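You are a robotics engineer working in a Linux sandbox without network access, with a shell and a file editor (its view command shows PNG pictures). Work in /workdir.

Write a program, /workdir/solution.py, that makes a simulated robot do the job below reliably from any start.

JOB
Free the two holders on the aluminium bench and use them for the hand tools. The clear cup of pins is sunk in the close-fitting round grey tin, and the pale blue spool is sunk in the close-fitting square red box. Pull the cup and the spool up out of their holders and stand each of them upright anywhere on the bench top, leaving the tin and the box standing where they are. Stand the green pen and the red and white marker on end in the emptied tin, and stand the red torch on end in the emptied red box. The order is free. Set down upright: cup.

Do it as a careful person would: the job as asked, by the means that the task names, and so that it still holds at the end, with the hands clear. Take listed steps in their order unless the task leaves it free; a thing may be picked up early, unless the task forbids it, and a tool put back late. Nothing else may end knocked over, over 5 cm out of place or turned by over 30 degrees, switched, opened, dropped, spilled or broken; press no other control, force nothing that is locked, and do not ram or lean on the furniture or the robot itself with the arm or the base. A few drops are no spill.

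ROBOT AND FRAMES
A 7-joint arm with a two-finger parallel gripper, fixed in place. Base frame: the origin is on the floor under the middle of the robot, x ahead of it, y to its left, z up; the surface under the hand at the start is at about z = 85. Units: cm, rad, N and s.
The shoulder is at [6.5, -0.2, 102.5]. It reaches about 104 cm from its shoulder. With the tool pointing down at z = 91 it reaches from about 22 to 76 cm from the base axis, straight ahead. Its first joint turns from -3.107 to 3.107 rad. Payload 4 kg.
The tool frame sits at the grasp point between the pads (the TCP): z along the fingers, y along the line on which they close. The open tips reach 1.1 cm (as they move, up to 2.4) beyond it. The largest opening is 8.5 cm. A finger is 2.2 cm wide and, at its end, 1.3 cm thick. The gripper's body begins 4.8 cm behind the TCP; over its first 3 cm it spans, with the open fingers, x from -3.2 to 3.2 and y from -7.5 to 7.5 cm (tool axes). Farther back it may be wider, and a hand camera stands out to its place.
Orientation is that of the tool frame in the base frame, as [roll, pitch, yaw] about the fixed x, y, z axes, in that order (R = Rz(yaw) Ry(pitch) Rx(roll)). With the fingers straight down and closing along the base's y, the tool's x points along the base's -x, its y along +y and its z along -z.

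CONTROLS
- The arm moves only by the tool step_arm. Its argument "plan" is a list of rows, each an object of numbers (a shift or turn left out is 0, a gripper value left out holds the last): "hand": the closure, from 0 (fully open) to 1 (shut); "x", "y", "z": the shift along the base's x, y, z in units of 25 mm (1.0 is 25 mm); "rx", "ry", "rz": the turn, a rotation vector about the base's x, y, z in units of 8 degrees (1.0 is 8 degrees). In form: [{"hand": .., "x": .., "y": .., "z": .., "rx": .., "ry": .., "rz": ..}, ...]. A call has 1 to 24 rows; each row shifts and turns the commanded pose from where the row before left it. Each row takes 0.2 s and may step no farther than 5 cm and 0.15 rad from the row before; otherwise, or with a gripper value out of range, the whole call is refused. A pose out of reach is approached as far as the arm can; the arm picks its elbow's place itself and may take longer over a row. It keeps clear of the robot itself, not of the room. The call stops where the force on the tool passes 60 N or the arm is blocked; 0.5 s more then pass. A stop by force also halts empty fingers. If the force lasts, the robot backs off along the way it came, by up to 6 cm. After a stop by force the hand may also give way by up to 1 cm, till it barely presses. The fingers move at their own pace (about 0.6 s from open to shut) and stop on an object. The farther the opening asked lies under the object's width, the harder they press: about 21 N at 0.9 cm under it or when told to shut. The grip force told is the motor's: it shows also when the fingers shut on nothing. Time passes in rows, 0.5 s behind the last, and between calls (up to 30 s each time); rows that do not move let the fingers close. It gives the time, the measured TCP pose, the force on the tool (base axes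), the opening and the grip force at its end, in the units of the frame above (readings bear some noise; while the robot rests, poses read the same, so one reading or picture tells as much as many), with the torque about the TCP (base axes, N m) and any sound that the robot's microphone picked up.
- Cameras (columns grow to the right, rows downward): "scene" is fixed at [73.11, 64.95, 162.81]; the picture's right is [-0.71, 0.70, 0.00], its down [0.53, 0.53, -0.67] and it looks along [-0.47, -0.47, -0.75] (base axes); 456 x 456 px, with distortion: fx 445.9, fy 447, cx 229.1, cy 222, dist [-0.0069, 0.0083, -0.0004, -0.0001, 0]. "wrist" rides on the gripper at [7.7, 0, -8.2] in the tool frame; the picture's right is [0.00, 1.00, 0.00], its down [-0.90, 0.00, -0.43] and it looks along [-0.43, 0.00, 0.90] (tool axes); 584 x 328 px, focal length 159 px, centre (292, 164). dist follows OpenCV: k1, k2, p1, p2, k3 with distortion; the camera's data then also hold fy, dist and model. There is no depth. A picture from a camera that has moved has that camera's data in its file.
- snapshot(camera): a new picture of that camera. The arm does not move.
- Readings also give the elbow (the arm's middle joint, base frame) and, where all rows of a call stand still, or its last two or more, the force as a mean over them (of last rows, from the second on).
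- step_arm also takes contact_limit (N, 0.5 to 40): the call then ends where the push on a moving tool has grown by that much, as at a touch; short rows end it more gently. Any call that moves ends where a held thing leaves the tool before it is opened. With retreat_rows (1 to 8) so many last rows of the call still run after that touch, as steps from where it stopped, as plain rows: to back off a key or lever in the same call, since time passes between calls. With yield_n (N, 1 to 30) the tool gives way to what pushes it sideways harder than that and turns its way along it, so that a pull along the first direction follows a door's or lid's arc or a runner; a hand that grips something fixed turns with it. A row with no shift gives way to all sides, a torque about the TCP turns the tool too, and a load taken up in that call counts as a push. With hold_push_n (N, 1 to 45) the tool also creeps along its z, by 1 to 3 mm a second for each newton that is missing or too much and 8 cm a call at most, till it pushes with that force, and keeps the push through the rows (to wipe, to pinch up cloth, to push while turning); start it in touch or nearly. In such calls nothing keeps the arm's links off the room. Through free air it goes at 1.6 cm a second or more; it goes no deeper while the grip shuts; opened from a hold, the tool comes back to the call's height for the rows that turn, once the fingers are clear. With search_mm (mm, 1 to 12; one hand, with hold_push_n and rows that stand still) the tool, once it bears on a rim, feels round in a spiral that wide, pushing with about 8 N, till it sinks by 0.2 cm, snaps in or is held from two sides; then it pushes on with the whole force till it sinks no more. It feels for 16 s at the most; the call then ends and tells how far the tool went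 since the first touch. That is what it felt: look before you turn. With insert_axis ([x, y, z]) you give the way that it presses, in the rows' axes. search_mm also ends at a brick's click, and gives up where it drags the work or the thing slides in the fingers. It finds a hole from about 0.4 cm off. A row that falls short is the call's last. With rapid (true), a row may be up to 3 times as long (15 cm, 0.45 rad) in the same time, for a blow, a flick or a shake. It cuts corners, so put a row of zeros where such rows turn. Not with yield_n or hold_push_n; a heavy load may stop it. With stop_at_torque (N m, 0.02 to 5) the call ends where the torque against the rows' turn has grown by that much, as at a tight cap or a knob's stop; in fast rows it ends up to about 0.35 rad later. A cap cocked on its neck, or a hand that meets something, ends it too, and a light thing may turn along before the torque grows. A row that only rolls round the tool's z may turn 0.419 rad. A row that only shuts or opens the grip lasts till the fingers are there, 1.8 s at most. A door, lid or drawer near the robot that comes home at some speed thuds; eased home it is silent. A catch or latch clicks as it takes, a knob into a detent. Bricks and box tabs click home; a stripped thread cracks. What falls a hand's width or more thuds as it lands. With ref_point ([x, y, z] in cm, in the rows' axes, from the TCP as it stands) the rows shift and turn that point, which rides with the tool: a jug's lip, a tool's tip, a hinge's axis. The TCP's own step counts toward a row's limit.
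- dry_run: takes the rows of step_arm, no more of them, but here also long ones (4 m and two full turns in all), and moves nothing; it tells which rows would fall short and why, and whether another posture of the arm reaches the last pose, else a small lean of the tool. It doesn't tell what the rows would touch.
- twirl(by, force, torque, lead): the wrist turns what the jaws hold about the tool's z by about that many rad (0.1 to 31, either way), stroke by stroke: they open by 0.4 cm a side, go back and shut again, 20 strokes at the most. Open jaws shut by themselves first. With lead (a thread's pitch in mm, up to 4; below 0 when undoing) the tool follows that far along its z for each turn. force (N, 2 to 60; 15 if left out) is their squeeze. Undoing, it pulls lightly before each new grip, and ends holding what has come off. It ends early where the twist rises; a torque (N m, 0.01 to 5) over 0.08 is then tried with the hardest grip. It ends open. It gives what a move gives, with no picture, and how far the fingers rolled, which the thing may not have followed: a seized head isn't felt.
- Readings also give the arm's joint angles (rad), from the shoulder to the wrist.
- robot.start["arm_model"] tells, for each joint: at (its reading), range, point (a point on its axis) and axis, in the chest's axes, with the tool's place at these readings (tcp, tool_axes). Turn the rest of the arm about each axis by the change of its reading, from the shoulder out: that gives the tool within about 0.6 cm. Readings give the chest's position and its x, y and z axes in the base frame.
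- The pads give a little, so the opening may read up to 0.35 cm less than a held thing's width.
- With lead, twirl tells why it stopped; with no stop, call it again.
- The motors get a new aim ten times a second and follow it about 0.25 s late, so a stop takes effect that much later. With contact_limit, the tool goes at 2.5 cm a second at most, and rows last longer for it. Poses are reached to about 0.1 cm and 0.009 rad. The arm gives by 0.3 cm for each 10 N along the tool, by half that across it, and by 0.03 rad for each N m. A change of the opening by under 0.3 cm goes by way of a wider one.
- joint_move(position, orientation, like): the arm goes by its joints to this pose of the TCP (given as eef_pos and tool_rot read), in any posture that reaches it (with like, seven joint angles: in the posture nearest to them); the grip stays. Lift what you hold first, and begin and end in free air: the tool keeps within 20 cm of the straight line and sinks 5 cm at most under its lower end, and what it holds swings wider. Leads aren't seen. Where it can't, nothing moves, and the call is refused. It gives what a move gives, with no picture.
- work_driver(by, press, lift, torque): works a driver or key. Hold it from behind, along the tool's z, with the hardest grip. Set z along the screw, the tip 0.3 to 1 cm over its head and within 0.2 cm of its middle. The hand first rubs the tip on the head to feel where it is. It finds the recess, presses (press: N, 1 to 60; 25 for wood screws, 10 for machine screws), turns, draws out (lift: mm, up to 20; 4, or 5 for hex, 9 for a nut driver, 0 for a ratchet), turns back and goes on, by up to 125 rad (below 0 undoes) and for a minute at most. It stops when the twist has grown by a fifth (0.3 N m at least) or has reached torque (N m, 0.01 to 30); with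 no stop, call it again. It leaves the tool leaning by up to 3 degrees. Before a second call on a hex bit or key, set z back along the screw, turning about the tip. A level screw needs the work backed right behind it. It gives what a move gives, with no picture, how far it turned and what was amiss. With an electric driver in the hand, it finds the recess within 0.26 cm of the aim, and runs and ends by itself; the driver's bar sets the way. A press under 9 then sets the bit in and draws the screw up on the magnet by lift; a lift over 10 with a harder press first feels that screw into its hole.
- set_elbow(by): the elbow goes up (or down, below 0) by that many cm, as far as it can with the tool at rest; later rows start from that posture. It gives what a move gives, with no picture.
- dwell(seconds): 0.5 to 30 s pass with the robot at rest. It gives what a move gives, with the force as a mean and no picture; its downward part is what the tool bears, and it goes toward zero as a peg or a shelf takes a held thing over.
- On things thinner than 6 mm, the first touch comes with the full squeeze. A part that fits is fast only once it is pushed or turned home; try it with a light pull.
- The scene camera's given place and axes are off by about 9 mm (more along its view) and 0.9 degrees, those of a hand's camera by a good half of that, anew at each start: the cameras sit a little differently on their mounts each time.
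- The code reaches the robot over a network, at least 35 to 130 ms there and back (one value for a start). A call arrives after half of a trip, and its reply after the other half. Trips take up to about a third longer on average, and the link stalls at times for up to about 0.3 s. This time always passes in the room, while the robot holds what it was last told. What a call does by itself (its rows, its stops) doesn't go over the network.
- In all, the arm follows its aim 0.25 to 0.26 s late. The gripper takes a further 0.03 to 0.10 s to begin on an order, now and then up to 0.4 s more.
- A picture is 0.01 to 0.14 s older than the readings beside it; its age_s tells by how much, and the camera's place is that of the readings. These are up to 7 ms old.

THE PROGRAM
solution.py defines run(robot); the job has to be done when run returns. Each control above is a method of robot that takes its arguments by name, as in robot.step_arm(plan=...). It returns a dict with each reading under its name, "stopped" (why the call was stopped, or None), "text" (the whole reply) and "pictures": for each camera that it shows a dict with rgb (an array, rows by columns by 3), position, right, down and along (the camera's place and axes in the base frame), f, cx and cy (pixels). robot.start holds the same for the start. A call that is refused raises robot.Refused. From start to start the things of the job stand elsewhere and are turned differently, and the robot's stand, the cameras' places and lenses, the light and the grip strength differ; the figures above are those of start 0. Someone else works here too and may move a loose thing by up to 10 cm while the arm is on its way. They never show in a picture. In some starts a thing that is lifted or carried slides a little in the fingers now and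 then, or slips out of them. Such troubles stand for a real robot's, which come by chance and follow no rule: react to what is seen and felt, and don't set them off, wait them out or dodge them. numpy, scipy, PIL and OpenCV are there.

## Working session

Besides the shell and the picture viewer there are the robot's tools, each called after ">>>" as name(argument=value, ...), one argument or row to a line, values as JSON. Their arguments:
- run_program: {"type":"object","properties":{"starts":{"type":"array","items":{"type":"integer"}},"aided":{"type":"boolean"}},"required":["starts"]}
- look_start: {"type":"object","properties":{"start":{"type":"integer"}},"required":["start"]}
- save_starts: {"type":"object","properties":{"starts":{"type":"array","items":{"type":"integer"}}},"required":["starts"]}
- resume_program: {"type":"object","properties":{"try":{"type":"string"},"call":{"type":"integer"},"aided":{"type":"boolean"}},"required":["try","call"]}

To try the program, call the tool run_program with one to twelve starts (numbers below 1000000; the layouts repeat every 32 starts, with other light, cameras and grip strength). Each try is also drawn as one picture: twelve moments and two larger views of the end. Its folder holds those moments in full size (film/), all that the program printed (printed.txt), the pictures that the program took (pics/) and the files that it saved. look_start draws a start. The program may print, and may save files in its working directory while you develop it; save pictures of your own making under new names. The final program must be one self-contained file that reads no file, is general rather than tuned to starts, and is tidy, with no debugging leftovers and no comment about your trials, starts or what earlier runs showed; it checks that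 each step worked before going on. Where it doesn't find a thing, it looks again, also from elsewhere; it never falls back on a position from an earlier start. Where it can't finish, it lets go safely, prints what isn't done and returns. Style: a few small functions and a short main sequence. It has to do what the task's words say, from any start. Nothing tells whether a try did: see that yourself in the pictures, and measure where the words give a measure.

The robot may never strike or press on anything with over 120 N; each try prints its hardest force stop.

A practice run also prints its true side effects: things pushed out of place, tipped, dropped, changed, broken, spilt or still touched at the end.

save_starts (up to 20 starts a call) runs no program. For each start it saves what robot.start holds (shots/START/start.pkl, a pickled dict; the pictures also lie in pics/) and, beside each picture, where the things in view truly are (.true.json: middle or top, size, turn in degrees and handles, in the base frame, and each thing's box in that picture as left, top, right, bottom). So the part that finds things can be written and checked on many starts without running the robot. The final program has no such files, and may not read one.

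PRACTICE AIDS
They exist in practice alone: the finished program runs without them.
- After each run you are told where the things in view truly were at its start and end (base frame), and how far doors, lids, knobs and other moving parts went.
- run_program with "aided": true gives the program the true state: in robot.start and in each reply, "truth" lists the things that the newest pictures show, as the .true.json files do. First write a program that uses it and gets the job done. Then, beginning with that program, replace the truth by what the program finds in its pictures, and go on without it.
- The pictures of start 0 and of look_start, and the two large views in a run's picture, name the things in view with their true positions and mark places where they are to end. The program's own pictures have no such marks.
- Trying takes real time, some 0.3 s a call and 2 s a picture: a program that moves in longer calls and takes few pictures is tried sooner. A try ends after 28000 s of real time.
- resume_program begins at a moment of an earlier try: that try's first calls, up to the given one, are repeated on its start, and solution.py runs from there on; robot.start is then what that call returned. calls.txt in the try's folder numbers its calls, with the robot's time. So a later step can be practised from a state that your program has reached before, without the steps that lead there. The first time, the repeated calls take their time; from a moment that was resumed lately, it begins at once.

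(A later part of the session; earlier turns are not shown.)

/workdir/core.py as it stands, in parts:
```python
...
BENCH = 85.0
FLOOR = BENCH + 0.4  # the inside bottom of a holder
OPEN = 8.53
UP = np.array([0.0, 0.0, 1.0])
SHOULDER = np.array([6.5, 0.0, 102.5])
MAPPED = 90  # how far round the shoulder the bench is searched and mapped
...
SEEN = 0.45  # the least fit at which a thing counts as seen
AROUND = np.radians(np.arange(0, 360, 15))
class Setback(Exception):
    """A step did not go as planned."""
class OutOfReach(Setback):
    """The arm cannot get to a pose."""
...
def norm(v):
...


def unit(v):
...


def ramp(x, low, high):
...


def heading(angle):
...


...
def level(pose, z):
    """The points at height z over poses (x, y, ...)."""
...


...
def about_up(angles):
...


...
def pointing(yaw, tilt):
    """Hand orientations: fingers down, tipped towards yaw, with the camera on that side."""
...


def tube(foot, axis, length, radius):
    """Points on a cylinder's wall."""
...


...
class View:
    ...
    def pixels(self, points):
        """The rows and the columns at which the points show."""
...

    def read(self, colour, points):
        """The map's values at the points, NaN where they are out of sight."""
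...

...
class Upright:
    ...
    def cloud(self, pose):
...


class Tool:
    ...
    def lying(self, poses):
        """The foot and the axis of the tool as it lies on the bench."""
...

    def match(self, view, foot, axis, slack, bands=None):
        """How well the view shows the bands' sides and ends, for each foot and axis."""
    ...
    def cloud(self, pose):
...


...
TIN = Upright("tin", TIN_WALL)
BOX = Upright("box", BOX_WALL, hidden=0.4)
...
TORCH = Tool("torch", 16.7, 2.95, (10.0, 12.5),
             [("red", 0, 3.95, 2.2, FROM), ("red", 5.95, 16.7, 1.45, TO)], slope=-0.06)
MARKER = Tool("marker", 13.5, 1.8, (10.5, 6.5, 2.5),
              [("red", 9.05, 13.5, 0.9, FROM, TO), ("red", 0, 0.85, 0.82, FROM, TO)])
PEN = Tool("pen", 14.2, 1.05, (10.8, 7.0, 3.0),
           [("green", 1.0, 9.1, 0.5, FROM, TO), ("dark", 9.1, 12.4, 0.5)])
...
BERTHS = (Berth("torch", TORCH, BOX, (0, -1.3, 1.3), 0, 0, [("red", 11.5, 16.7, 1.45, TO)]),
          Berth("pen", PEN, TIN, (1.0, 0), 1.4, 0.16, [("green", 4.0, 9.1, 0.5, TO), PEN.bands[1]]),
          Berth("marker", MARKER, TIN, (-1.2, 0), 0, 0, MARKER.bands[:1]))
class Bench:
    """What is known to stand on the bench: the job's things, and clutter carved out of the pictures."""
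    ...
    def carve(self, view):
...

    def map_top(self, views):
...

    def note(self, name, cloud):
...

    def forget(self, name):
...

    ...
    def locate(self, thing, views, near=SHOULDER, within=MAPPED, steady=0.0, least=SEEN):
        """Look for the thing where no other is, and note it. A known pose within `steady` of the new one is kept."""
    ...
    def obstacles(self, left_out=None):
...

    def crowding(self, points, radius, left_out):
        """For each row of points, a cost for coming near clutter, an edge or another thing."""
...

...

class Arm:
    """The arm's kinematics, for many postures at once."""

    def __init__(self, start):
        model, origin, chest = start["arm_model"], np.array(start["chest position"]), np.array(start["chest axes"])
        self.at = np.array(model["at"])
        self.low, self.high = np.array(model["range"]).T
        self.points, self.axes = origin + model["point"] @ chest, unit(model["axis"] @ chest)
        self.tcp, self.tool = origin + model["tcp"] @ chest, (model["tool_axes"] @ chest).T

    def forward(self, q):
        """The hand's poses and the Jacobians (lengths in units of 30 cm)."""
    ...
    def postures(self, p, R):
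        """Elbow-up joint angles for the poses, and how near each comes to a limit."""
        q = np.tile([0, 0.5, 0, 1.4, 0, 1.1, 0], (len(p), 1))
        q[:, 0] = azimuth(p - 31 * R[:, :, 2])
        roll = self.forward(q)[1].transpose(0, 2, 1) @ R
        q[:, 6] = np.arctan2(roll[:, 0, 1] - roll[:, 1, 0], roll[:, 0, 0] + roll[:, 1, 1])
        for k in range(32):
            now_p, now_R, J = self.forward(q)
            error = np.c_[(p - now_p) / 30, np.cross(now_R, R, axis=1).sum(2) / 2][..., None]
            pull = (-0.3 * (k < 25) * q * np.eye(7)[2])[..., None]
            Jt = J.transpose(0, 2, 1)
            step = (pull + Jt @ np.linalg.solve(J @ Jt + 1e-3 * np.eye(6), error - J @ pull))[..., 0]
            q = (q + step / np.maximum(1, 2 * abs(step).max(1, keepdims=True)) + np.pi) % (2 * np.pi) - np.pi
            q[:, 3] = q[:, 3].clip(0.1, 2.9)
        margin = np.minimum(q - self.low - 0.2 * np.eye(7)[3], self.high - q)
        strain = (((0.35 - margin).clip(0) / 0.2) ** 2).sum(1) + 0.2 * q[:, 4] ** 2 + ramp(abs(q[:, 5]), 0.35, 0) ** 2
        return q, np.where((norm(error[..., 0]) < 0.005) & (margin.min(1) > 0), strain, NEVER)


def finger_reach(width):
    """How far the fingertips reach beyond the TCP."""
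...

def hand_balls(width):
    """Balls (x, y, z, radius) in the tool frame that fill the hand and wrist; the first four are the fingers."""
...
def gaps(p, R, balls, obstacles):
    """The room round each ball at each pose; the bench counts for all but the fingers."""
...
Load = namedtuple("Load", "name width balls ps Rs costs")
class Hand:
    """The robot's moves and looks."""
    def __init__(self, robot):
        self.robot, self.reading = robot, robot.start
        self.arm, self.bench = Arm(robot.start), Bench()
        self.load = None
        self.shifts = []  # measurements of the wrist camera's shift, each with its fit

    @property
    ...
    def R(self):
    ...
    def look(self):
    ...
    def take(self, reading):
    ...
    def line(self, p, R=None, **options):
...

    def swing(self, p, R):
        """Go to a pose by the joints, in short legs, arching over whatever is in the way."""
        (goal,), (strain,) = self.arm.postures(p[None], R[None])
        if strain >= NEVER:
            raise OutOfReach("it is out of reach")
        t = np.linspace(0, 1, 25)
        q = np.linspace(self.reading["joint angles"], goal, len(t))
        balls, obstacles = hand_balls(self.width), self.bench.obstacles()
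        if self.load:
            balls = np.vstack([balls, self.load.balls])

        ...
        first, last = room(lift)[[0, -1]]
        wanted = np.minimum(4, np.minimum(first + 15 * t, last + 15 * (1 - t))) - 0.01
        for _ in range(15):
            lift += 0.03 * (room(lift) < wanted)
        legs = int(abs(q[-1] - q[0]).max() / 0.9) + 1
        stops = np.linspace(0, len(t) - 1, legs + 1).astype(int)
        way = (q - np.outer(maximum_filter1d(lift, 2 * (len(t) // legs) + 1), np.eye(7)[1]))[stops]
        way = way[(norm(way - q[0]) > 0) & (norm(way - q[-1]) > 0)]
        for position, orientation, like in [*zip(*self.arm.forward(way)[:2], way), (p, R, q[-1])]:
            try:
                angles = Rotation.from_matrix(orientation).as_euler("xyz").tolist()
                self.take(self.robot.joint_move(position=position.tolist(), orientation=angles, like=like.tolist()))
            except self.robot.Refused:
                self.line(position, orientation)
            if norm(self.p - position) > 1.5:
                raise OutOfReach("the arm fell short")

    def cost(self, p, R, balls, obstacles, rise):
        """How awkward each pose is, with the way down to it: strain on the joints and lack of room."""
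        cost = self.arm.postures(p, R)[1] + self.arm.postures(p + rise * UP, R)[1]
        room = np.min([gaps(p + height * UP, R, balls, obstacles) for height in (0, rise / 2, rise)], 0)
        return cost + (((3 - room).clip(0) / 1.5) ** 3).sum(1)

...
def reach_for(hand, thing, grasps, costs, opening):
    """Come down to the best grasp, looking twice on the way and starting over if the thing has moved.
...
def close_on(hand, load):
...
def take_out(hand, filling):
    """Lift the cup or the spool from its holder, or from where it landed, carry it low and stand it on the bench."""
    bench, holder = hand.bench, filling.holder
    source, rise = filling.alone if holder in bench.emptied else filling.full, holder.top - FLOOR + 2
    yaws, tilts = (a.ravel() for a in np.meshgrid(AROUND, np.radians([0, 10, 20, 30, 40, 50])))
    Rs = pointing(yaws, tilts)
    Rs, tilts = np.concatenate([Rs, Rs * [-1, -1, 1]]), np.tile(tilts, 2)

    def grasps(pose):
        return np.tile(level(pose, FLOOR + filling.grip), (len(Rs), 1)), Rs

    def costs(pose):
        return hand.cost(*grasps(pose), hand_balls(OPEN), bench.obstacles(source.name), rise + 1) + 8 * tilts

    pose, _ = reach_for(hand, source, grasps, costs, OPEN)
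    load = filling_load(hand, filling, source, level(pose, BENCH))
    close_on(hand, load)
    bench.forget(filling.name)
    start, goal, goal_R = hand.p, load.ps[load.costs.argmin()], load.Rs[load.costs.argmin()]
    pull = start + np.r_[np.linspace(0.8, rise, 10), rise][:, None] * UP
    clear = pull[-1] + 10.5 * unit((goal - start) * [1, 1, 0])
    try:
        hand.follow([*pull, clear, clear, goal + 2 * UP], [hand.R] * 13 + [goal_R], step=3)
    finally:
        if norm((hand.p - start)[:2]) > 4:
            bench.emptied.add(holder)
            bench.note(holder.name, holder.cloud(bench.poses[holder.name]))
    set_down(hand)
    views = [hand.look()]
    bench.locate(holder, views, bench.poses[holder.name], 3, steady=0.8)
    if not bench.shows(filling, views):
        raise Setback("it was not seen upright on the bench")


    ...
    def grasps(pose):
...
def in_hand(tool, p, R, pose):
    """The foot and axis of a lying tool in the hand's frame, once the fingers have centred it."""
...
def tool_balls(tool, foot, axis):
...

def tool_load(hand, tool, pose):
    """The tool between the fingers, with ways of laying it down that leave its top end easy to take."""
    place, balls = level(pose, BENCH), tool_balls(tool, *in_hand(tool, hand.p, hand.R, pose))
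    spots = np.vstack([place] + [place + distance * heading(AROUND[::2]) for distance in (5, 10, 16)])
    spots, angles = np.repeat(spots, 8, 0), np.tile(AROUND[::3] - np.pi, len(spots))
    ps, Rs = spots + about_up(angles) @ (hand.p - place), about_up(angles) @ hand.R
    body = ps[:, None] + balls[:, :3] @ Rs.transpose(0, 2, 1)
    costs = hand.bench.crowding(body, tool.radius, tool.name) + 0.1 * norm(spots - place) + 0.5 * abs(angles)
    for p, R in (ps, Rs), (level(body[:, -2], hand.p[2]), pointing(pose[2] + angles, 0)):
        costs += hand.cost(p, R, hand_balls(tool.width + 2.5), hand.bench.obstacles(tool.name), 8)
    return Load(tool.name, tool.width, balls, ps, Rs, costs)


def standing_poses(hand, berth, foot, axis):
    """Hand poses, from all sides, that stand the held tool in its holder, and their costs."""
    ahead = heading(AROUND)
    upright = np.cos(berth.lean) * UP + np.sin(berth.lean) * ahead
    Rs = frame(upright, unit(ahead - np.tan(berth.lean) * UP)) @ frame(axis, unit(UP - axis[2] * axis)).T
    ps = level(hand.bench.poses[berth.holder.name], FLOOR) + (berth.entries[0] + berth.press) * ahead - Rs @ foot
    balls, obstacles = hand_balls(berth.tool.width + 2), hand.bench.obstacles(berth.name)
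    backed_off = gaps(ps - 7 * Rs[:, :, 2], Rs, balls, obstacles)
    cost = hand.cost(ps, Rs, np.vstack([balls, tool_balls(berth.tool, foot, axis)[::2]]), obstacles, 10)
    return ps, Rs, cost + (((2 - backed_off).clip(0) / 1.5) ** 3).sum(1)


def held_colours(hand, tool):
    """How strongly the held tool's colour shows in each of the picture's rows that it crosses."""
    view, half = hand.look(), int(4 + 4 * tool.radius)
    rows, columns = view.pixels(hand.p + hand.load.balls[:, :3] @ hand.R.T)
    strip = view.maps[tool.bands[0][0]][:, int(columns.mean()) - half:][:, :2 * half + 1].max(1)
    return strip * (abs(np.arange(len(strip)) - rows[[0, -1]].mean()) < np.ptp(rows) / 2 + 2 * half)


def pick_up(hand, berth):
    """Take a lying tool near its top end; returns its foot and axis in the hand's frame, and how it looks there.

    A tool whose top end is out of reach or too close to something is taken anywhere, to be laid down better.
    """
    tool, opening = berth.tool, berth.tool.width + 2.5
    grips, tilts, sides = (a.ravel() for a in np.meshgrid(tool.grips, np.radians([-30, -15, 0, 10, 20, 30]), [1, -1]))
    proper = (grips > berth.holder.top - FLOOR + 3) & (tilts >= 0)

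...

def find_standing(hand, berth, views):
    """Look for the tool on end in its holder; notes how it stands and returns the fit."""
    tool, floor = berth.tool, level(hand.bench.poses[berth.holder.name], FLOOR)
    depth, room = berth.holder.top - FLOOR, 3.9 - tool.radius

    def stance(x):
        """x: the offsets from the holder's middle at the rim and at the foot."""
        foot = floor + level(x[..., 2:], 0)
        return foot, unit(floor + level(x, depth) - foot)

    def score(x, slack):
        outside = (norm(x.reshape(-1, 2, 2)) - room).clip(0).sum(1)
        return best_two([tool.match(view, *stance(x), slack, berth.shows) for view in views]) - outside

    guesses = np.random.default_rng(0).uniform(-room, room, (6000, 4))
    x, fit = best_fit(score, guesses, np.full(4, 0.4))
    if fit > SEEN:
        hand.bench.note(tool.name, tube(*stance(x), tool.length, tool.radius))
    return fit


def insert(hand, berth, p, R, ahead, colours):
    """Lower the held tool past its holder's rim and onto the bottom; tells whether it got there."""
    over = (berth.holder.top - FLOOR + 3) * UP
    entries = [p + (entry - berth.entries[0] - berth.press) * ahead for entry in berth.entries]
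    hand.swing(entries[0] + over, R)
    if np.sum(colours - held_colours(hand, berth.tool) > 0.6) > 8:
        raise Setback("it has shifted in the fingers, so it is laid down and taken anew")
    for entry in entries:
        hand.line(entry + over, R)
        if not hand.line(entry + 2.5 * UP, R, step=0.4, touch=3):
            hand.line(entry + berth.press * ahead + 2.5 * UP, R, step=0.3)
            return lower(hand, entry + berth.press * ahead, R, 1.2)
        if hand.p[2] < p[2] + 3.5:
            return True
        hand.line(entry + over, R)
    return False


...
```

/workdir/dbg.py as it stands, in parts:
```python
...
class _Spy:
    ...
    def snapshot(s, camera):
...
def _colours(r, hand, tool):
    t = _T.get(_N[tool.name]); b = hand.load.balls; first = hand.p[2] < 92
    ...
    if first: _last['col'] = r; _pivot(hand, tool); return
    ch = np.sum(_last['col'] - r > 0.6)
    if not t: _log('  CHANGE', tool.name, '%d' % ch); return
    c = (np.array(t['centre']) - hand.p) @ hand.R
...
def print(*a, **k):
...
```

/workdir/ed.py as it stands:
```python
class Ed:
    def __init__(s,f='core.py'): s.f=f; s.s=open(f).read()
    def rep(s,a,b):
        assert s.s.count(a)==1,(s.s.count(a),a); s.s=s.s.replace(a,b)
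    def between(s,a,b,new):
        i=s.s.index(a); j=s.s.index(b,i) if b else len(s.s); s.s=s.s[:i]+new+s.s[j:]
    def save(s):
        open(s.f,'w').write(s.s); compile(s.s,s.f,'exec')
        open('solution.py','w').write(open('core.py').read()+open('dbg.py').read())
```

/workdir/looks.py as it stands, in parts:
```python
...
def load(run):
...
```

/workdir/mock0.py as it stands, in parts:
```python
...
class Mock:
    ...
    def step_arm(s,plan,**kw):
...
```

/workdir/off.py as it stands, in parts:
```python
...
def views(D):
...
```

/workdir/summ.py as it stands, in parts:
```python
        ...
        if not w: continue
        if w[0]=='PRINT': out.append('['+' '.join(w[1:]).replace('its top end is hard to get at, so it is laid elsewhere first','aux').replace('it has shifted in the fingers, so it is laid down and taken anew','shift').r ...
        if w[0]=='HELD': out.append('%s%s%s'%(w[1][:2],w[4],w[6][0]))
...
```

```bash
cd /workdir && python - <<'E'
import pickle,numpy as np
ref=pickle.load(open('ref.pkl','rb'))
seen=set()
for d,p,l in ref:
    k=(tuple(np.round(l,0)),tuple(np.round(p,0)))
    if k in seen: continue
    seen.add(k); print(d,p.tolist(),'->',l)
E
grep -h -A1 REFUSED runs/02[01]*/log.txt | grep step | awk '{print $2}' | sort -n | uniq -c | tr '\n' ';'
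```

```text
013_start12 [0.9, -0.2, -0.0, 1.6, -0.0, 1.5, 0.0] -> [1.5, 0.2, 0.0, 1.3, -0.0, 1.4, 0.0]
013_start12 [0.9, 0.2, -0.0, 1.5, 0.0, 1.3, 0.0] -> [1.5, 0.2, 0.0, 1.3, -0.0, 1.4, 0.0]
013_start22 [0.9, 0.3, -0.1, 1.2, 0.0, 1.4, 2.5] -> [0.9, 0.9, 0.0, 0.7, -0.1, 2.1, 2.4]
013_start22 [0.9, 0.8, 0.0, 0.7, -0.1, 2.0, 2.4] -> [0.9, 1.4, 0.1, 0.1, -0.1, 2.8, 2.4]
013_start22 [0.9, 0.7, -0.1, 0.7, -0.0, 2.0, 2.4] -> [0.9, 1.6, 0.1, 0.1, -0.1, 2.8, 2.4]
013_start22 [1.3, 0.3, -0.0, 1.3, -0.0, 1.4, 0.8] -> [1.5, 0.2, 0.0, 1.3, -0.0, 1.5, 0.0]
013_start23 [0.9, -0.2, -0.0, 1.6, -0.0, 1.4, 0.0] -> [1.5, 0.2, 0.0, 1.3, -0.0, 1.5, 0.0]
013_start23 [3.1, -0.1, 1.6, 1.5, 0.1, 1.4, -0.1] -> [2.4, -0.0, 1.1, 1.4, 0.1, 1.4, -0.1]
013_start23 [0.3, 1.2, 0.0, 0.1, 0.0, 1.9, -0.0] -> [0.3, 1.3, -0.1, 0.1, 0.1, 1.9, -0.0]
013_start28 [1.0, 0.9, 0.3, 0.5, -0.2, 1.7, -1.3] -> [1.0, 0.9, 0.3, 0.5, -0.2, 1.7, -1.3]
013_start28 [0.5, 0.4, -0.1, 2.2, 0.3, -0.7, -0.8] -> [0.4, 0.5, -0.0, 2.2, 0.4, -1.5, -0.0]
013_start3 [0.9, -0.2, -0.0, 1.6, -0.0, 1.5, 0.0] -> [1.5, 0.2, 0.0, 1.3, -0.0, 1.5, 0.0]
013_start3 [1.2, 0.2, -0.3, 1.3, 0.1, 1.4, -0.0] -> [0.9, -0.2, -0.0, 1.6, -0.0, 1.5, 0.0]
013_start5 [0.8, 0.8, 0.6, 0.7, -0.4, 1.6, 0.2] -> [0.8, 0.9, 0.6, 0.7, -0.4, 1.6, 0.2]
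013_start7 [0.7, 0.8, -0.0, 0.7, 0.0, 1.9, 2.6] -> [0.7, 1.2, 0.0, 0.1, -0.0, 2.5, 2.6]
013_start7 [1.4, 0.3, -0.0, 1.2, 0.2, 1.4, 0.6] -> [1.5, 0.2, 0.0, 1.3, -0.0, 1.4, 0.0]
013_start7 [1.3, 0.4, -0.0, 1.0, -0.1, 1.5, -0.8] -> [1.5, 0.2, 0.0, 1.3, -0.0, 1.4, 0.0]
013_start8 [0.5, 0.9, -0.0, 0.3, 0.2, 1.7, 2.4] -> [0.7, 1.1, 0.5, 0.1, -0.4, 2.2, 2.3]
013_start8 [0.7, 1.1, 0.0, 0.3, 0.0, 2.1, 2.2] -> [0.7, 1.3, 0.5, 0.1, -0.4, 2.2, 2.3]
013_start8 [3.1, -0.1, 1.5, 1.4, 0.2, 1.4, -0.2] -> [2.4, -0.0, 1.0, 1.4, 0.1, 1.4, -0.1]
013_start8 [3.1, -0.2, 1.5, 1.5, 0.2, 1.4, -0.2] -> [2.2, 0.2, 1.0, 1.1, 0.2, 1.5, 0.7]
013_start9 [1.4, 0.2, -0.0, 1.3, 0.0, 1.4, -0.7] -> [1.5, 0.2, 0.0, 1.3, -0.0, 1.5, 0.0]
013_start9 [1.3, 0.4, -0.0, 1.0, -0.1, 1.5, -0.6] -> [1.5, 0.2, 0.0, 1.3, -0.0, 1.5, 0.0]
014_start12 [0.0, 0.7, -0.1, 1.6, 0.3, -0.6, -0.2] -> [0.1, 0.7, -0.1, 2.0, 0.4, -1.3, -0.1]
014_start2 [1.5, 0.6, 0.0, 1.5, 0.9, 1.6, -1.9] -> [1.7, 0.4, 0.0, 2.1, 1.4, 1.6, -2.8]
014_start7 [0.6, -0.1, -0.0, 2.3, 0.1, 0.7, 2.7] -> [0.7, 0.0, 0.0, 2.3, -0.1, 0.0, 1.8]
016_start15 [1.7, 0.1, -0.1, 2.0, 0.3, 0.8, 2.5] -> [1.8, 0.1, 0.0, 2.0, 0.2, 0.8, 2.5]
016_start17 [1.1, 0.5, -0.1, 0.9, 0.0, 1.6, -0.5] -> [1.5, 0.2, -0.0, 1.3, -0.0, 1.4, 0.0]
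017_start17 [1.4, 0.4, -0.1, 1.6, 0.5, 1.2, 0.4] -> [1.5, 0.3, 0.0, 1.8, 0.1, 0.8, -0.2]
018_start10 [2.3, 0.8, 1.4, 2.1, 1.6, -0.4, -2.4] -> [2.3, 0.4, 1.4, 2.1, 1.6, -0.4, -2.4]
018_start10 [2.3, 0.7, 1.7, 2.1, 1.5, -0.8, -2.4] -> [1.5, 0.3, 0.9, 2.1, 0.7, 0.3, -1.8]
018_start10 [1.7, 1.0, 1.9, 2.1, 1.7, -0.9, -3.1] -> [0.6, 0.2, 0.5, 2.0, -0.2, 0.9, -1.2]
018_start21 [0.3, 0.5, -0.0, 1.9, 0.2, -0.7, 0.1] -> [0.3, 0.6, -0.0, 2.1, 0.2, -1.4, -0.0]
018_start26 [0.8, 0.1, -0.6, 2.4, -1.5, -0.3, 1.3] -> [0.9, 0.2, -0.4, 2.1, -0.6, 0.3, 1.2]
018_start26 [0.2, 0.5, -1.4, 2.1, -2.1, -0.4, 2.8] -> [1.0, 0.3, -0.2, 1.8, 0.2, 0.8, 1.2]
021_start42 [-2.2, -0.5, -1.3, 1.4, -0.5, 1.8, -2.3] -> [-1.4, -0.2, -0.8, 1.4, -0.3, 1.7, -1.5]
021_start47 [1.2, 0.3, -0.1, 1.7, -0.1, 1.1, 1.8] -> [1.7, 0.2, 0.0, 1.8, 0.1, 1.0, 2.6]
021_start50 [0.6, 0.0, -0.1, 2.1, -0.5, 0.4, -1.0] -> [1.0, 0.0, 0.3, 2.2, -0.6, 0.0, -0.3]
      3 5;      2 6;      1 9;      1 10;
```

```bash
cd /workdir && python - <<'E'
import glob,re,numpy as np
n=0
for d in sorted(glob.glob('runs/0*_start*')):
    if int(d[5:8])<14: continue
    L=open(d+'/log.txt').read().split('\n')
    for i,l in enumerate(L):
        m=re.search(r'LIKE ([\d.]+)',l)
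        if m:
            n+=1
            if float(m[1])>0.5:
                pj=[x for x in L[:i] if ' q [' in x][-1]
                print(d[5:],re.search(r't\d+ \[.*?\]',pj)[0],re.search(r'q \[.*?\]',pj)[0],'=>',re.search(r't\d+ \[.*?\]',l)[0],re.search(r'q \[.*?\]',l)[0],m[1])
print(n)
E
grep -n -B4 -A4 REFUSED runs/021_start42/log.txt | cut -c1-140
```

```text
021_start45 t179 [42.8, 15.8, 100.8] q [0.6, 0.4, -0.0, 1.5, 0.2, 1.5, 1.8] => t180 [43.4, 16.1, 101.3] q [0.6, 0.4, 0.0, 1.5, 0.2, 1.5, 1.8] 0.65
3869
1-     grip 0.00 t1 [37.1, -6.1, 116.9] w 8.52 F [0.0, -0.0, -0.0] q [-2.2, -0.5, -1.3, 1.4, -0.5, 1.8, -2.3]  
2:  REFUSED joint_move it found no way there; nothing moved [-1.4, -0.2, -0.8, 1.4, -0.3, 1.7, -1.5]
3-     step 9 t4 [37.3, -5.0, 124.7] w 8.52 F [1.0, 0.0, -0.0] q [-1.6, -0.3, -0.9, 1.3, -0.4, 1.7, -1.4]  
4-     join 0 t9 [44.1, -4.6, 124.4] w 8.52 F [2.0, -1.0, 0.0] q [-0.9, 0.0, -0.7, 1.3, -0.1, 1.6, -0.8]  LIKE 0.28
5-     join 0 t12 [54.3, 4.8, 118.0] w 8.52 F [0.0, 0.0, 0.0] q [0.1, 0.2, -0.0, 1.2, -0.0, 1.5, 0.0]  LIKE 0.01
6-     CAL [0.19, 0.81, 0.17] 0.87
```

```bash
cd /workdir && cat > replay.py <<'E'
from off import *
import re,types
def state(d,upto):
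    D=looks.load(d); V=views(D); hand=types.SimpleNamespace(arm=Arm(D['start']),bench=Bench()); b=hand.bench
    hand.cost=lambda *a: Hand.cost(hand,*a)
    for v in V[:upto+1]: b.carve(v)
    M=dict(tin=TIN,box=BOX,torch=TORCH,pen=PEN,marker=MARKER)
    for l in open(d+'/log.txt'):
        m=re.match(r'  (FIND|STAND) (\w+) look (\d+) (?:n (\d) )?(\[.*?\]) fit ([-\d.]+)',l)
        if not m or int(m[3])>upto: continue
        n,x=m[2],np.array(eval(m[5]))
        if m[4]=='5': b.map_top(V[int(m[3])-4:int(m[3])+1])
        if m[1]=='STAND':
            B=[k for k in BERTHS if k.name==n][0]
            if float(m[6])>SEEN:
                fl=level(b.poses[B.holder.name],FLOOR); foot=fl+level(x[2:],0); b.note(n,tube(foot,unit(fl+level(x,B.holder.top-FLOOR)-foot),B.tool.length,B.tool.radius))
        elif 'NONE' in l: continue
        elif n in M: b.poses[n]=x; b.note(n,M[n].cloud(x))
        else: b.note(n,tube(level(x,BENCH),UP,9,3.3))
    return hand,V
if __name__=='__main__':
    hand,V=state('runs/021_start50',44); berth=BERTHS[2]; tool=berth.tool; pose=hand.bench.poses['marker']; opening=tool.width+2.5
    grips, tilts, sides = (a.ravel() for a in np.meshgrid(tool.grips, np.radians([-30, -15, 0, 10, 20, 30]), [1, -1]))
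    proper = (grips > berth.holder.top - FLOOR + 3) & (tilts >= 0)
    foot, axis = tool.lying(pose); Rs = pointing(pose[2] + np.pi * (sides > 0), sides * tilts); points = foot + grips[:, None] * axis
    above = BENCH + 0.12 + finger_reach(tool.width) * np.cos(tilts) + 1.1 * abs(np.sin(tilts)) - points[:, 2]
    ps=points - Rs[:, :, 2] * (above.clip(0.3) / np.cos(tilts))[:, None]
    c=hand.cost(ps, Rs, hand_balls(opening), hand.bench.obstacles(tool.name), 5)
    for i in np.where(proper)[0]:
        q,s=hand.arm.postures(ps[i:i+1],Rs[i:i+1])
        print(grips[i],round(np.degrees(tilts[i])),sides[i],'cost %.1f strain %.1f later %.1f'%(c[i],s[0],standing_poses(hand,berth,*in_hand(tool,ps[i],Rs[i],pose))[2].min()),q.round(1),gaps(ps[i:i+1],Rs[i:i+1],hand_balls(opening),hand.bench.obstacles('marker')).round(1))
E
python replay.py
```

```text
10.5 0 1 cost 2000.0 strain 1000.0 later 32.3 [[ 1.1  1.   0.   0.9 -0.   1.3 -3.1]] [[8.8 8.8 8.2 8.2 6.6 6.6 7.  7.  6.2 7.  5.3 5.3 5.3 5.3]]
10.5 0 -1 cost 0.0 strain 0.0 later 31.2 [[ 1.1  1.   0.   0.9 -0.   1.3  0.1]] [[8.8 8.8 8.2 8.2 6.6 6.6 7.  7.  6.2 7.  5.3 5.3 5.3 5.3]]
10.5 10 1 cost 2000.0 strain 1000.0 later 15.8 [[ 1.1  1.2  0.   0.4  0.   1.8 -3.1]] [[8.8 8.8 8.2 8.2 6.7 6.7 7.  7.  6.2 7.  5.3 5.3 5.3 5.3]]
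10.5 10 -1 cost 1001.3 strain 1.3 later 16.1 [[1.1 1.2 0.  0.4 0.  1.8 0.1]] [[8.8 8.8 8.2 8.2 6.7 6.7 7.  7.  6.2 7.  5.3 5.3 5.3 5.3]]
10.5 20 1 cost 2000.0 strain 1000.0 later 15.0 [[ 1.2  1.2  0.3  0.3 -0.3  1.9 -3. ]] [[8.8 8.8 8.2 8.2 6.5 6.5 7.  7.  6.2 7.  5.3 5.3 5.3 5.3]]
10.5 20 -1 cost 2000.0 strain 1000.0 later 14.5 [[ 1.1  1.5  0.3  0.1 -0.3  2.2  0.1]] [[8.8 8.8 8.2 8.2 6.5 6.5 7.  7.  6.2 5.7 5.3 5.3 5.3 5.3]]
10.5 30 1 cost 2000.0 strain 1000.0 later 14.8 [[ 1.1  1.7  0.1  0.1 -0.1  2.6 -3.1]] [[8.8 8.8 8.2 8.2 6.  6.  7.  7.  6.2 7.  5.3 5.3 5.3 5.3]]
10.5 30 -1 cost 2000.0 strain 1000.0 later 14.2 [[ 1.1  1.7  0.1  0.1 -0.1  2.6  0.1]] [[8.8 8.8 8.2 8.2 6.  6.  7.  7.  6.2 3.7 5.3 5.3 5.3 5.3]]
```

```bash
cd /workdir && grep -nE "^(3[89]|4[0-4]) " runs/021_start51/calls.txt; cat > solution.py <<'E'
def run(robot):
    def show():
        r=robot.snapshot(camera='scene'); r2=robot.snapshot(camera='wrist')
        print([(t['name'][:8],t['centre'],t['tilt']) for t in r['truth'] if t['name'] in('reject box','sleeving spool')])
    print(robot.start['eef_pos'],robot.start['width'])
    r=robot.step_arm(plan=[{'z':0.32}]+[{'z':(7.3-0.8)/9/2.5}]*9+[{'z':0}]); print(r['eef_pos'],r['width'],r['force']); show()
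    r=robot.step_arm(plan=[{'x':-0.28,'y':1.01}]*4); print(r['eef_pos'],r['width'],r['force']); show()
E
```

```text
38:38 88.1 s snapshot
39:39 89.4 s step_arm
40:40 92.2 s step_arm
41:41 94.0 s step_arm
42:42 98.4 s step_arm
43:43 99.6 s step_arm
44:44 100.5 s step_arm
```

>>> resume_program(
  try="021_start51",
  call=41,
  aided=true,
)

```text
start 51: the program ran to its end; ended at 100 s after 6 calls; force stops 0; side effects: red box was pushed out of place; sleeve spool is still touched; picture: runs/022_start51/film.png
truly, at the start (base frame, cm): pin cup middle [42.0, 34.9, 89.7], turned -45.0 degrees; aluminium bench top top [39.9, 44.0, 85.0], turned -45.0 degrees; sleeving spool middle [57.5, 29.3, 90.1], turned -45.0 degrees; marker pen middle [29.8, 45.9, 85.9], turned -76.0 degrees; scrap tin middle [42.0, 34.9, 88.5], turned -45.0 degrees; pen middle [11.6, 31.4, 85.5], turned -43.0 degrees; torch middle [52.0, 4.3, 87.2], turned 86.0 degrees; reject box middle [57.5, 29.3, 87.9], turned -45.0 degrees; pressed parts dish middle [65.4, 8.9, 85.4], turned -45.0 degrees
truly, at the end (base frame, cm): pin cup middle [36.0, 12.8, 89.3], turned -67.0 degrees; aluminium bench top top [39.9, 44.0, 85.0], turned -45.0 degrees; sleeving spool middle [54.7, 39.4, 95.3], turned -45.0 degrees; marker pen middle [29.8, 45.9, 85.9], turned -76.0 degrees; scrap tin middle [42.0, 34.9, 88.5], turned -45.0 degrees; pen middle [11.6, 31.4, 85.5], turned -43.0 degrees; torch middle [52.0, 4.3, 87.2], turned 86.0 degrees; reject box middle [54.5, 39.0, 87.9], turned -47.0 degrees; light curtain test rod middle [78.7, 44.1, 89.6], turned -45.0 degrees; pressed parts dish middle [65.4, 8.9, 85.4], turned -45.0 degrees; green note middle [76.3, 66.9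, 85.1]; turning post middle [40.6, 79.1, 89.3], turned -45.0 degrees
truly, parts that move: hopper lid turns from 0 (shut) to 112 (open) degrees: -0 at the start, -0 to -0 on the way, -0 at the end
[57.56, 29.6, 94.01] 6.78
[57.57, 29.56, 101.27] 6.81 [0.2, 0.1, -1.3]
[('sleeving', [57.6, 29.3, 95.3], 2), ('reject b', [57.6, 29.3, 87.9], 0)]
[54.68, 39.65, 101.18] 6.81 [-0.2, -1.0, -0.6]
[('sleeving', [54.7, 39.4, 95.2], 2), ('reject b', [54.5, 39.0, 87.9], 0)]
```

```bash
cd /workdir && python - <<'E'
from ed import Ed
e=Ed()
# clearance and holder check
e.rep('''    source, rise = filling.alone if holder in bench.emptied else filling.full, holder.top - FLOOR + 2
''','''    source = filling.alone if holder in bench.emptied else filling.full
    rise = holder.top - FLOOR + SLIDE
''')
e.rep('bench.obstacles(source.name), rise + 1) + 8 * tilts','bench.obstacles(source.name), rise + 0.5) + 8 * tilts')
e.rep('goal + 2 * UP]','goal + SLIDE * UP]')
e.rep('''OPEN = 8.53
''','''OPEN = 8.53
SLIDE = 3.3  # the height kept in hand for a held thing's sliding down in the fingers
''')
e.rep('''    bench.locate(holder, views, bench.poses[holder.name], 3, steady=0.8)
    if not bench.shows''','''    if bench.locate(holder, views, bench.poses[holder.name], 3, steady=0.8) is None:
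        raise Setback(f"the {holder.name} was not seen in its place")
    if not bench.shows''')
e.rep('over = (berth.holder.top - FLOOR + 3) * UP','over = (berth.holder.top - FLOOR + SLIDE) * UP')
# singular postures
e.rep('''class Arm:
''','''def singular(q):
    """From 0 to 1, how near the postures come to having shoulder and wrist straight at once."""
    return ramp(np.hypot(q[..., 1], q[..., 5]), 0.35, 0.05)


class Arm:
''')
e.rep('''        strain = (((0.35 - margin).clip(0) / 0.2) ** 2).sum(1) + 0.2 * q[:, 4] ** 2 + ramp(abs(q[:, 5]), 0.35, 0) ** 2
''','''        strain = (((0.35 - margin).clip(0) / 0.2) ** 2).sum(1) + 0.2 * q[:, 4] ** 2
        strain += ramp(abs(q[:, 5]), 0.35, 0) ** 2 + 20 * singular(q) ** 2
''')
e.between('''    def swing(self, p, R):''','''        (goal,), (strain,)''','''    def leg(self, p, R, posture):
        """Go to a near pose by the joints or, where that is refused, in a straight line if the arm is steady on it."""
        angles = Rotation.from_matrix(R).as_euler("xyz")
        try:
            self.take(self.robot.joint_move(position=p.tolist(), orientation=angles.tolist(), like=posture.tolist()))
        except self.robot.Refused:
            if singular(np.linspace(self.reading["joint angles"], posture, 9)).max() < 0.7:
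                self.line(p, R)
        if norm(self.p - p) > 1.5:
            raise OutOfReach("the arm fell short")

    def swing(self, p, R):
        """Go to a pose by the joints, in short legs, arching over whatever is in the way."""
''')
e.between('''        for position, orientation, like in [*zip''','''    def cost(self''','''        way[singular(way) > 0.5, 1] = -0.25
        for waypoint in [*zip(*self.arm.forward(way)[:2], way), (p, R, q[-1])]:
            self.leg(*waypoint)

''')
e.rep('''    return ps, Rs, cost + (((2 - backed_off).clip(0) / 1.5) ** 3).sum(1)''','''    cost += 20 * singular(hand.arm.postures(ps - 7 * Rs[:, :, 2] + 9 * UP, Rs)[0]) ** 2
    return ps, Rs, cost + (((2 - backed_off).clip(0) / 1.5) ** 3).sum(1)''')
# laying a tool down anew
e.rep('''        self.load = None
        self.shifts = []''','''        self.load = None
        self.relaid = Counter()  # how often each tool has been laid down to be taken anew
        self.shifts = []''')
e.between('def tool_load(','def standing_poses','''def tool_load(hand, tool, pose, wanted):
    """The tool between the fingers, with ways of laying it down that make the wanted grasp an easy one."""
    place, balls = level(pose, BENCH), tool_balls(tool, *in_hand(tool, hand.p, hand.R, pose))
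    spots = np.vstack([place] + [place + distance * heading(AROUND[::2]) for distance in (5, 10, 16)])
    spots, angles = np.repeat(spots, 8, 0), np.tile(AROUND[::3] - np.pi, len(spots))
    turns = about_up(angles)
    (ps, Rs), retaken = ((spots + turns @ (p - place), turns @ R) for p, R in ((hand.p, hand.R), wanted))
    body = ps[:, None] + balls[:, :3] @ Rs.transpose(0, 2, 1)
    costs = hand.bench.crowding(body, tool.radius, tool.name) + 0.1 * norm(spots - place) + 0.5 * abs(angles)
    for poses in (ps, Rs), retaken:
        costs += hand.cost(*poses, hand_balls(tool.width + 2.5), hand.bench.obstacles(tool.name), 8)
    return Load(tool.name, tool.width, balls, ps, Rs, costs)


''')
e.between('def held_colours(','def pick_up(','''def held_colours(hand, tool):
    """How strongly the held tool's colour shows in each of the picture's rows that it crosses."""
    view, spine = hand.look(), hand.p + hand.load.balls[:, :3] @ hand.R.T
    rows, columns = view.pixels(spine)
    radius = view.focal[1] * tool.radius / norm(spine - view.position)
    strip = view.maps[tool.bands[0][0]][:, int(columns.mean()) - 4:][:, :9].max(1)
    index = np.arange(len(strip))
    return strip * ((index > min(rows - radius)) & (index < max(rows + radius)))


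def lay_anew(hand, tool, reason):
    hand.relaid[tool.name] += 1
    raise Setback(f"{reason}, so it is laid down and taken anew")


''')
e.between('''    def costs(pose):
        ps, Rs = grasps(pose)
        holds''','def find_standing','''    def later(pose):
        """For each proper grasp, how much more awkward than the best one it makes standing the tool."""
        holds = [in_hand(tool, p, R, pose) for p, R in zip(*(options[proper] for options in grasps(pose)))]
        cost = [standing_poses(hand, berth, *hold)[2].min() for hold in holds] + abs(grips[proper] - tool.grips[0])
        return cost - cost.min()

    def costs(pose):
        cost = np.full(len(grips), min(10.0 * (1 + hand.relaid[tool.name]), 35))
        cost[proper] = later(pose)
        return cost + hand.cost(*grasps(pose), hand_balls(opening), hand.bench.obstacles(tool.name), 5)

    pose, choice = reach_for(hand, tool, grasps, costs, opening)
    foot, axis = in_hand(tool, hand.p, hand.R, pose)
    wanted = choice if proper[choice] else np.flatnonzero(proper)[(later(pose) + 10 * tilts[proper]).argmin()]
    close_on(hand, tool_load(hand, tool, pose, [options[wanted] for options in grasps(pose)]))
    hand.bench.forget(tool.name)
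    colours = held_colours(hand, tool)
    hand.line(hand.p + 5 * UP, step=1)
    if not proper[choice]:
        lay_anew(hand, tool, "its top end is hard to get at")
    return foot, axis, colours


''')
e.rep('''    if np.sum(colours - held_colours(hand, berth.tool) > 0.6) > 8:
        raise Setback("it has shifted in the fingers, so it is laid down and taken anew")
''','''    if np.sum((colours > 0.8) & (held_colours(hand, berth.tool) < 0.1)) > 7 and hand.relaid[berth.name] < 2:
        lay_anew(hand, berth.tool, "it seems to have shifted in the fingers")
''')
e.save()
d=Ed('dbg.py'); d.rep("ch = np.sum(_last['col'] - r > 0.6)","ch = np.sum((_last['col'] > 0.8) & (r < 0.1))"); d.save()
s=open('summ.py').read().replace("'its top end is hard to get at, so it is laid elsewhere first'","'its top end is hard to get at, so it is laid down and taken anew'").replace("'it has shifted in the fingers,","'it seems to have shifted in the fingers,"); open('summ.py','w').write(s)
E
awk 'length>120' core.py; sed -n '/^def pick_up/,/^def find_standing/p' core.py
```

```text
def pick_up(hand, berth):
    """Take a lying tool near its top end; returns its foot and axis in the hand's frame, and how it looks there.

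    A tool whose top end is out of reach or too close to something is taken anywhere, to be laid down better.
    """
    tool, opening = berth.tool, berth.tool.width + 2.5
    grips, tilts, sides = (a.ravel() for a in np.meshgrid(tool.grips, np.radians([-30, -15, 0, 10, 20, 30]), [1, -1]))
    proper = (grips > berth.holder.top - FLOOR + 3) & (tilts >= 0)

    def grasps(pose):
        foot, axis = tool.lying(pose)
        Rs = pointing(pose[2] + np.pi * (sides > 0), sides * tilts)
        points = foot + grips[:, None] * axis
        above = BENCH + 0.12 + finger_reach(tool.width) * np.cos(tilts) + 1.1 * abs(np.sin(tilts)) - points[:, 2]
        return points - Rs[:, :, 2] * (above.clip(0.3) / np.cos(tilts))[:, None], Rs

    def later(pose):
        """For each proper grasp, how much more awkward than the best one it makes standing the tool."""
        holds = [in_hand(tool, p, R, pose) for p, R in zip(*(options[proper] for options in grasps(pose)))]
        cost = [standing_poses(hand, berth, *hold)[2].min() for hold in holds] + abs(grips[proper] - tool.grips[0])
        return cost - cost.min()

    def costs(pose):
        cost = np.full(len(grips), min(10.0 * (1 + hand.relaid[tool.name]), 35))
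        cost[proper] = later(pose)
        return cost + hand.cost(*grasps(pose), hand_balls(opening), hand.bench.obstacles(tool.name), 5)

    pose, choice = reach_for(hand, tool, grasps, costs, opening)
    foot, axis = in_hand(tool, hand.p, hand.R, pose)
    wanted = choice if proper[choice] else np.flatnonzero(proper)[(later(pose) + 10 * tilts[proper]).argmin()]
    close_on(hand, tool_load(hand, tool, pose, [options[wanted] for options in grasps(pose)]))
    hand.bench.forget(tool.name)
    colours = held_colours(hand, tool)
    hand.line(hand.p + 5 * UP, step=1)
    if not proper[choice]:
        lay_anew(hand, tool, "its top end is hard to get at")
    return foot, axis, colours


def find_standing(hand, berth, views):
```

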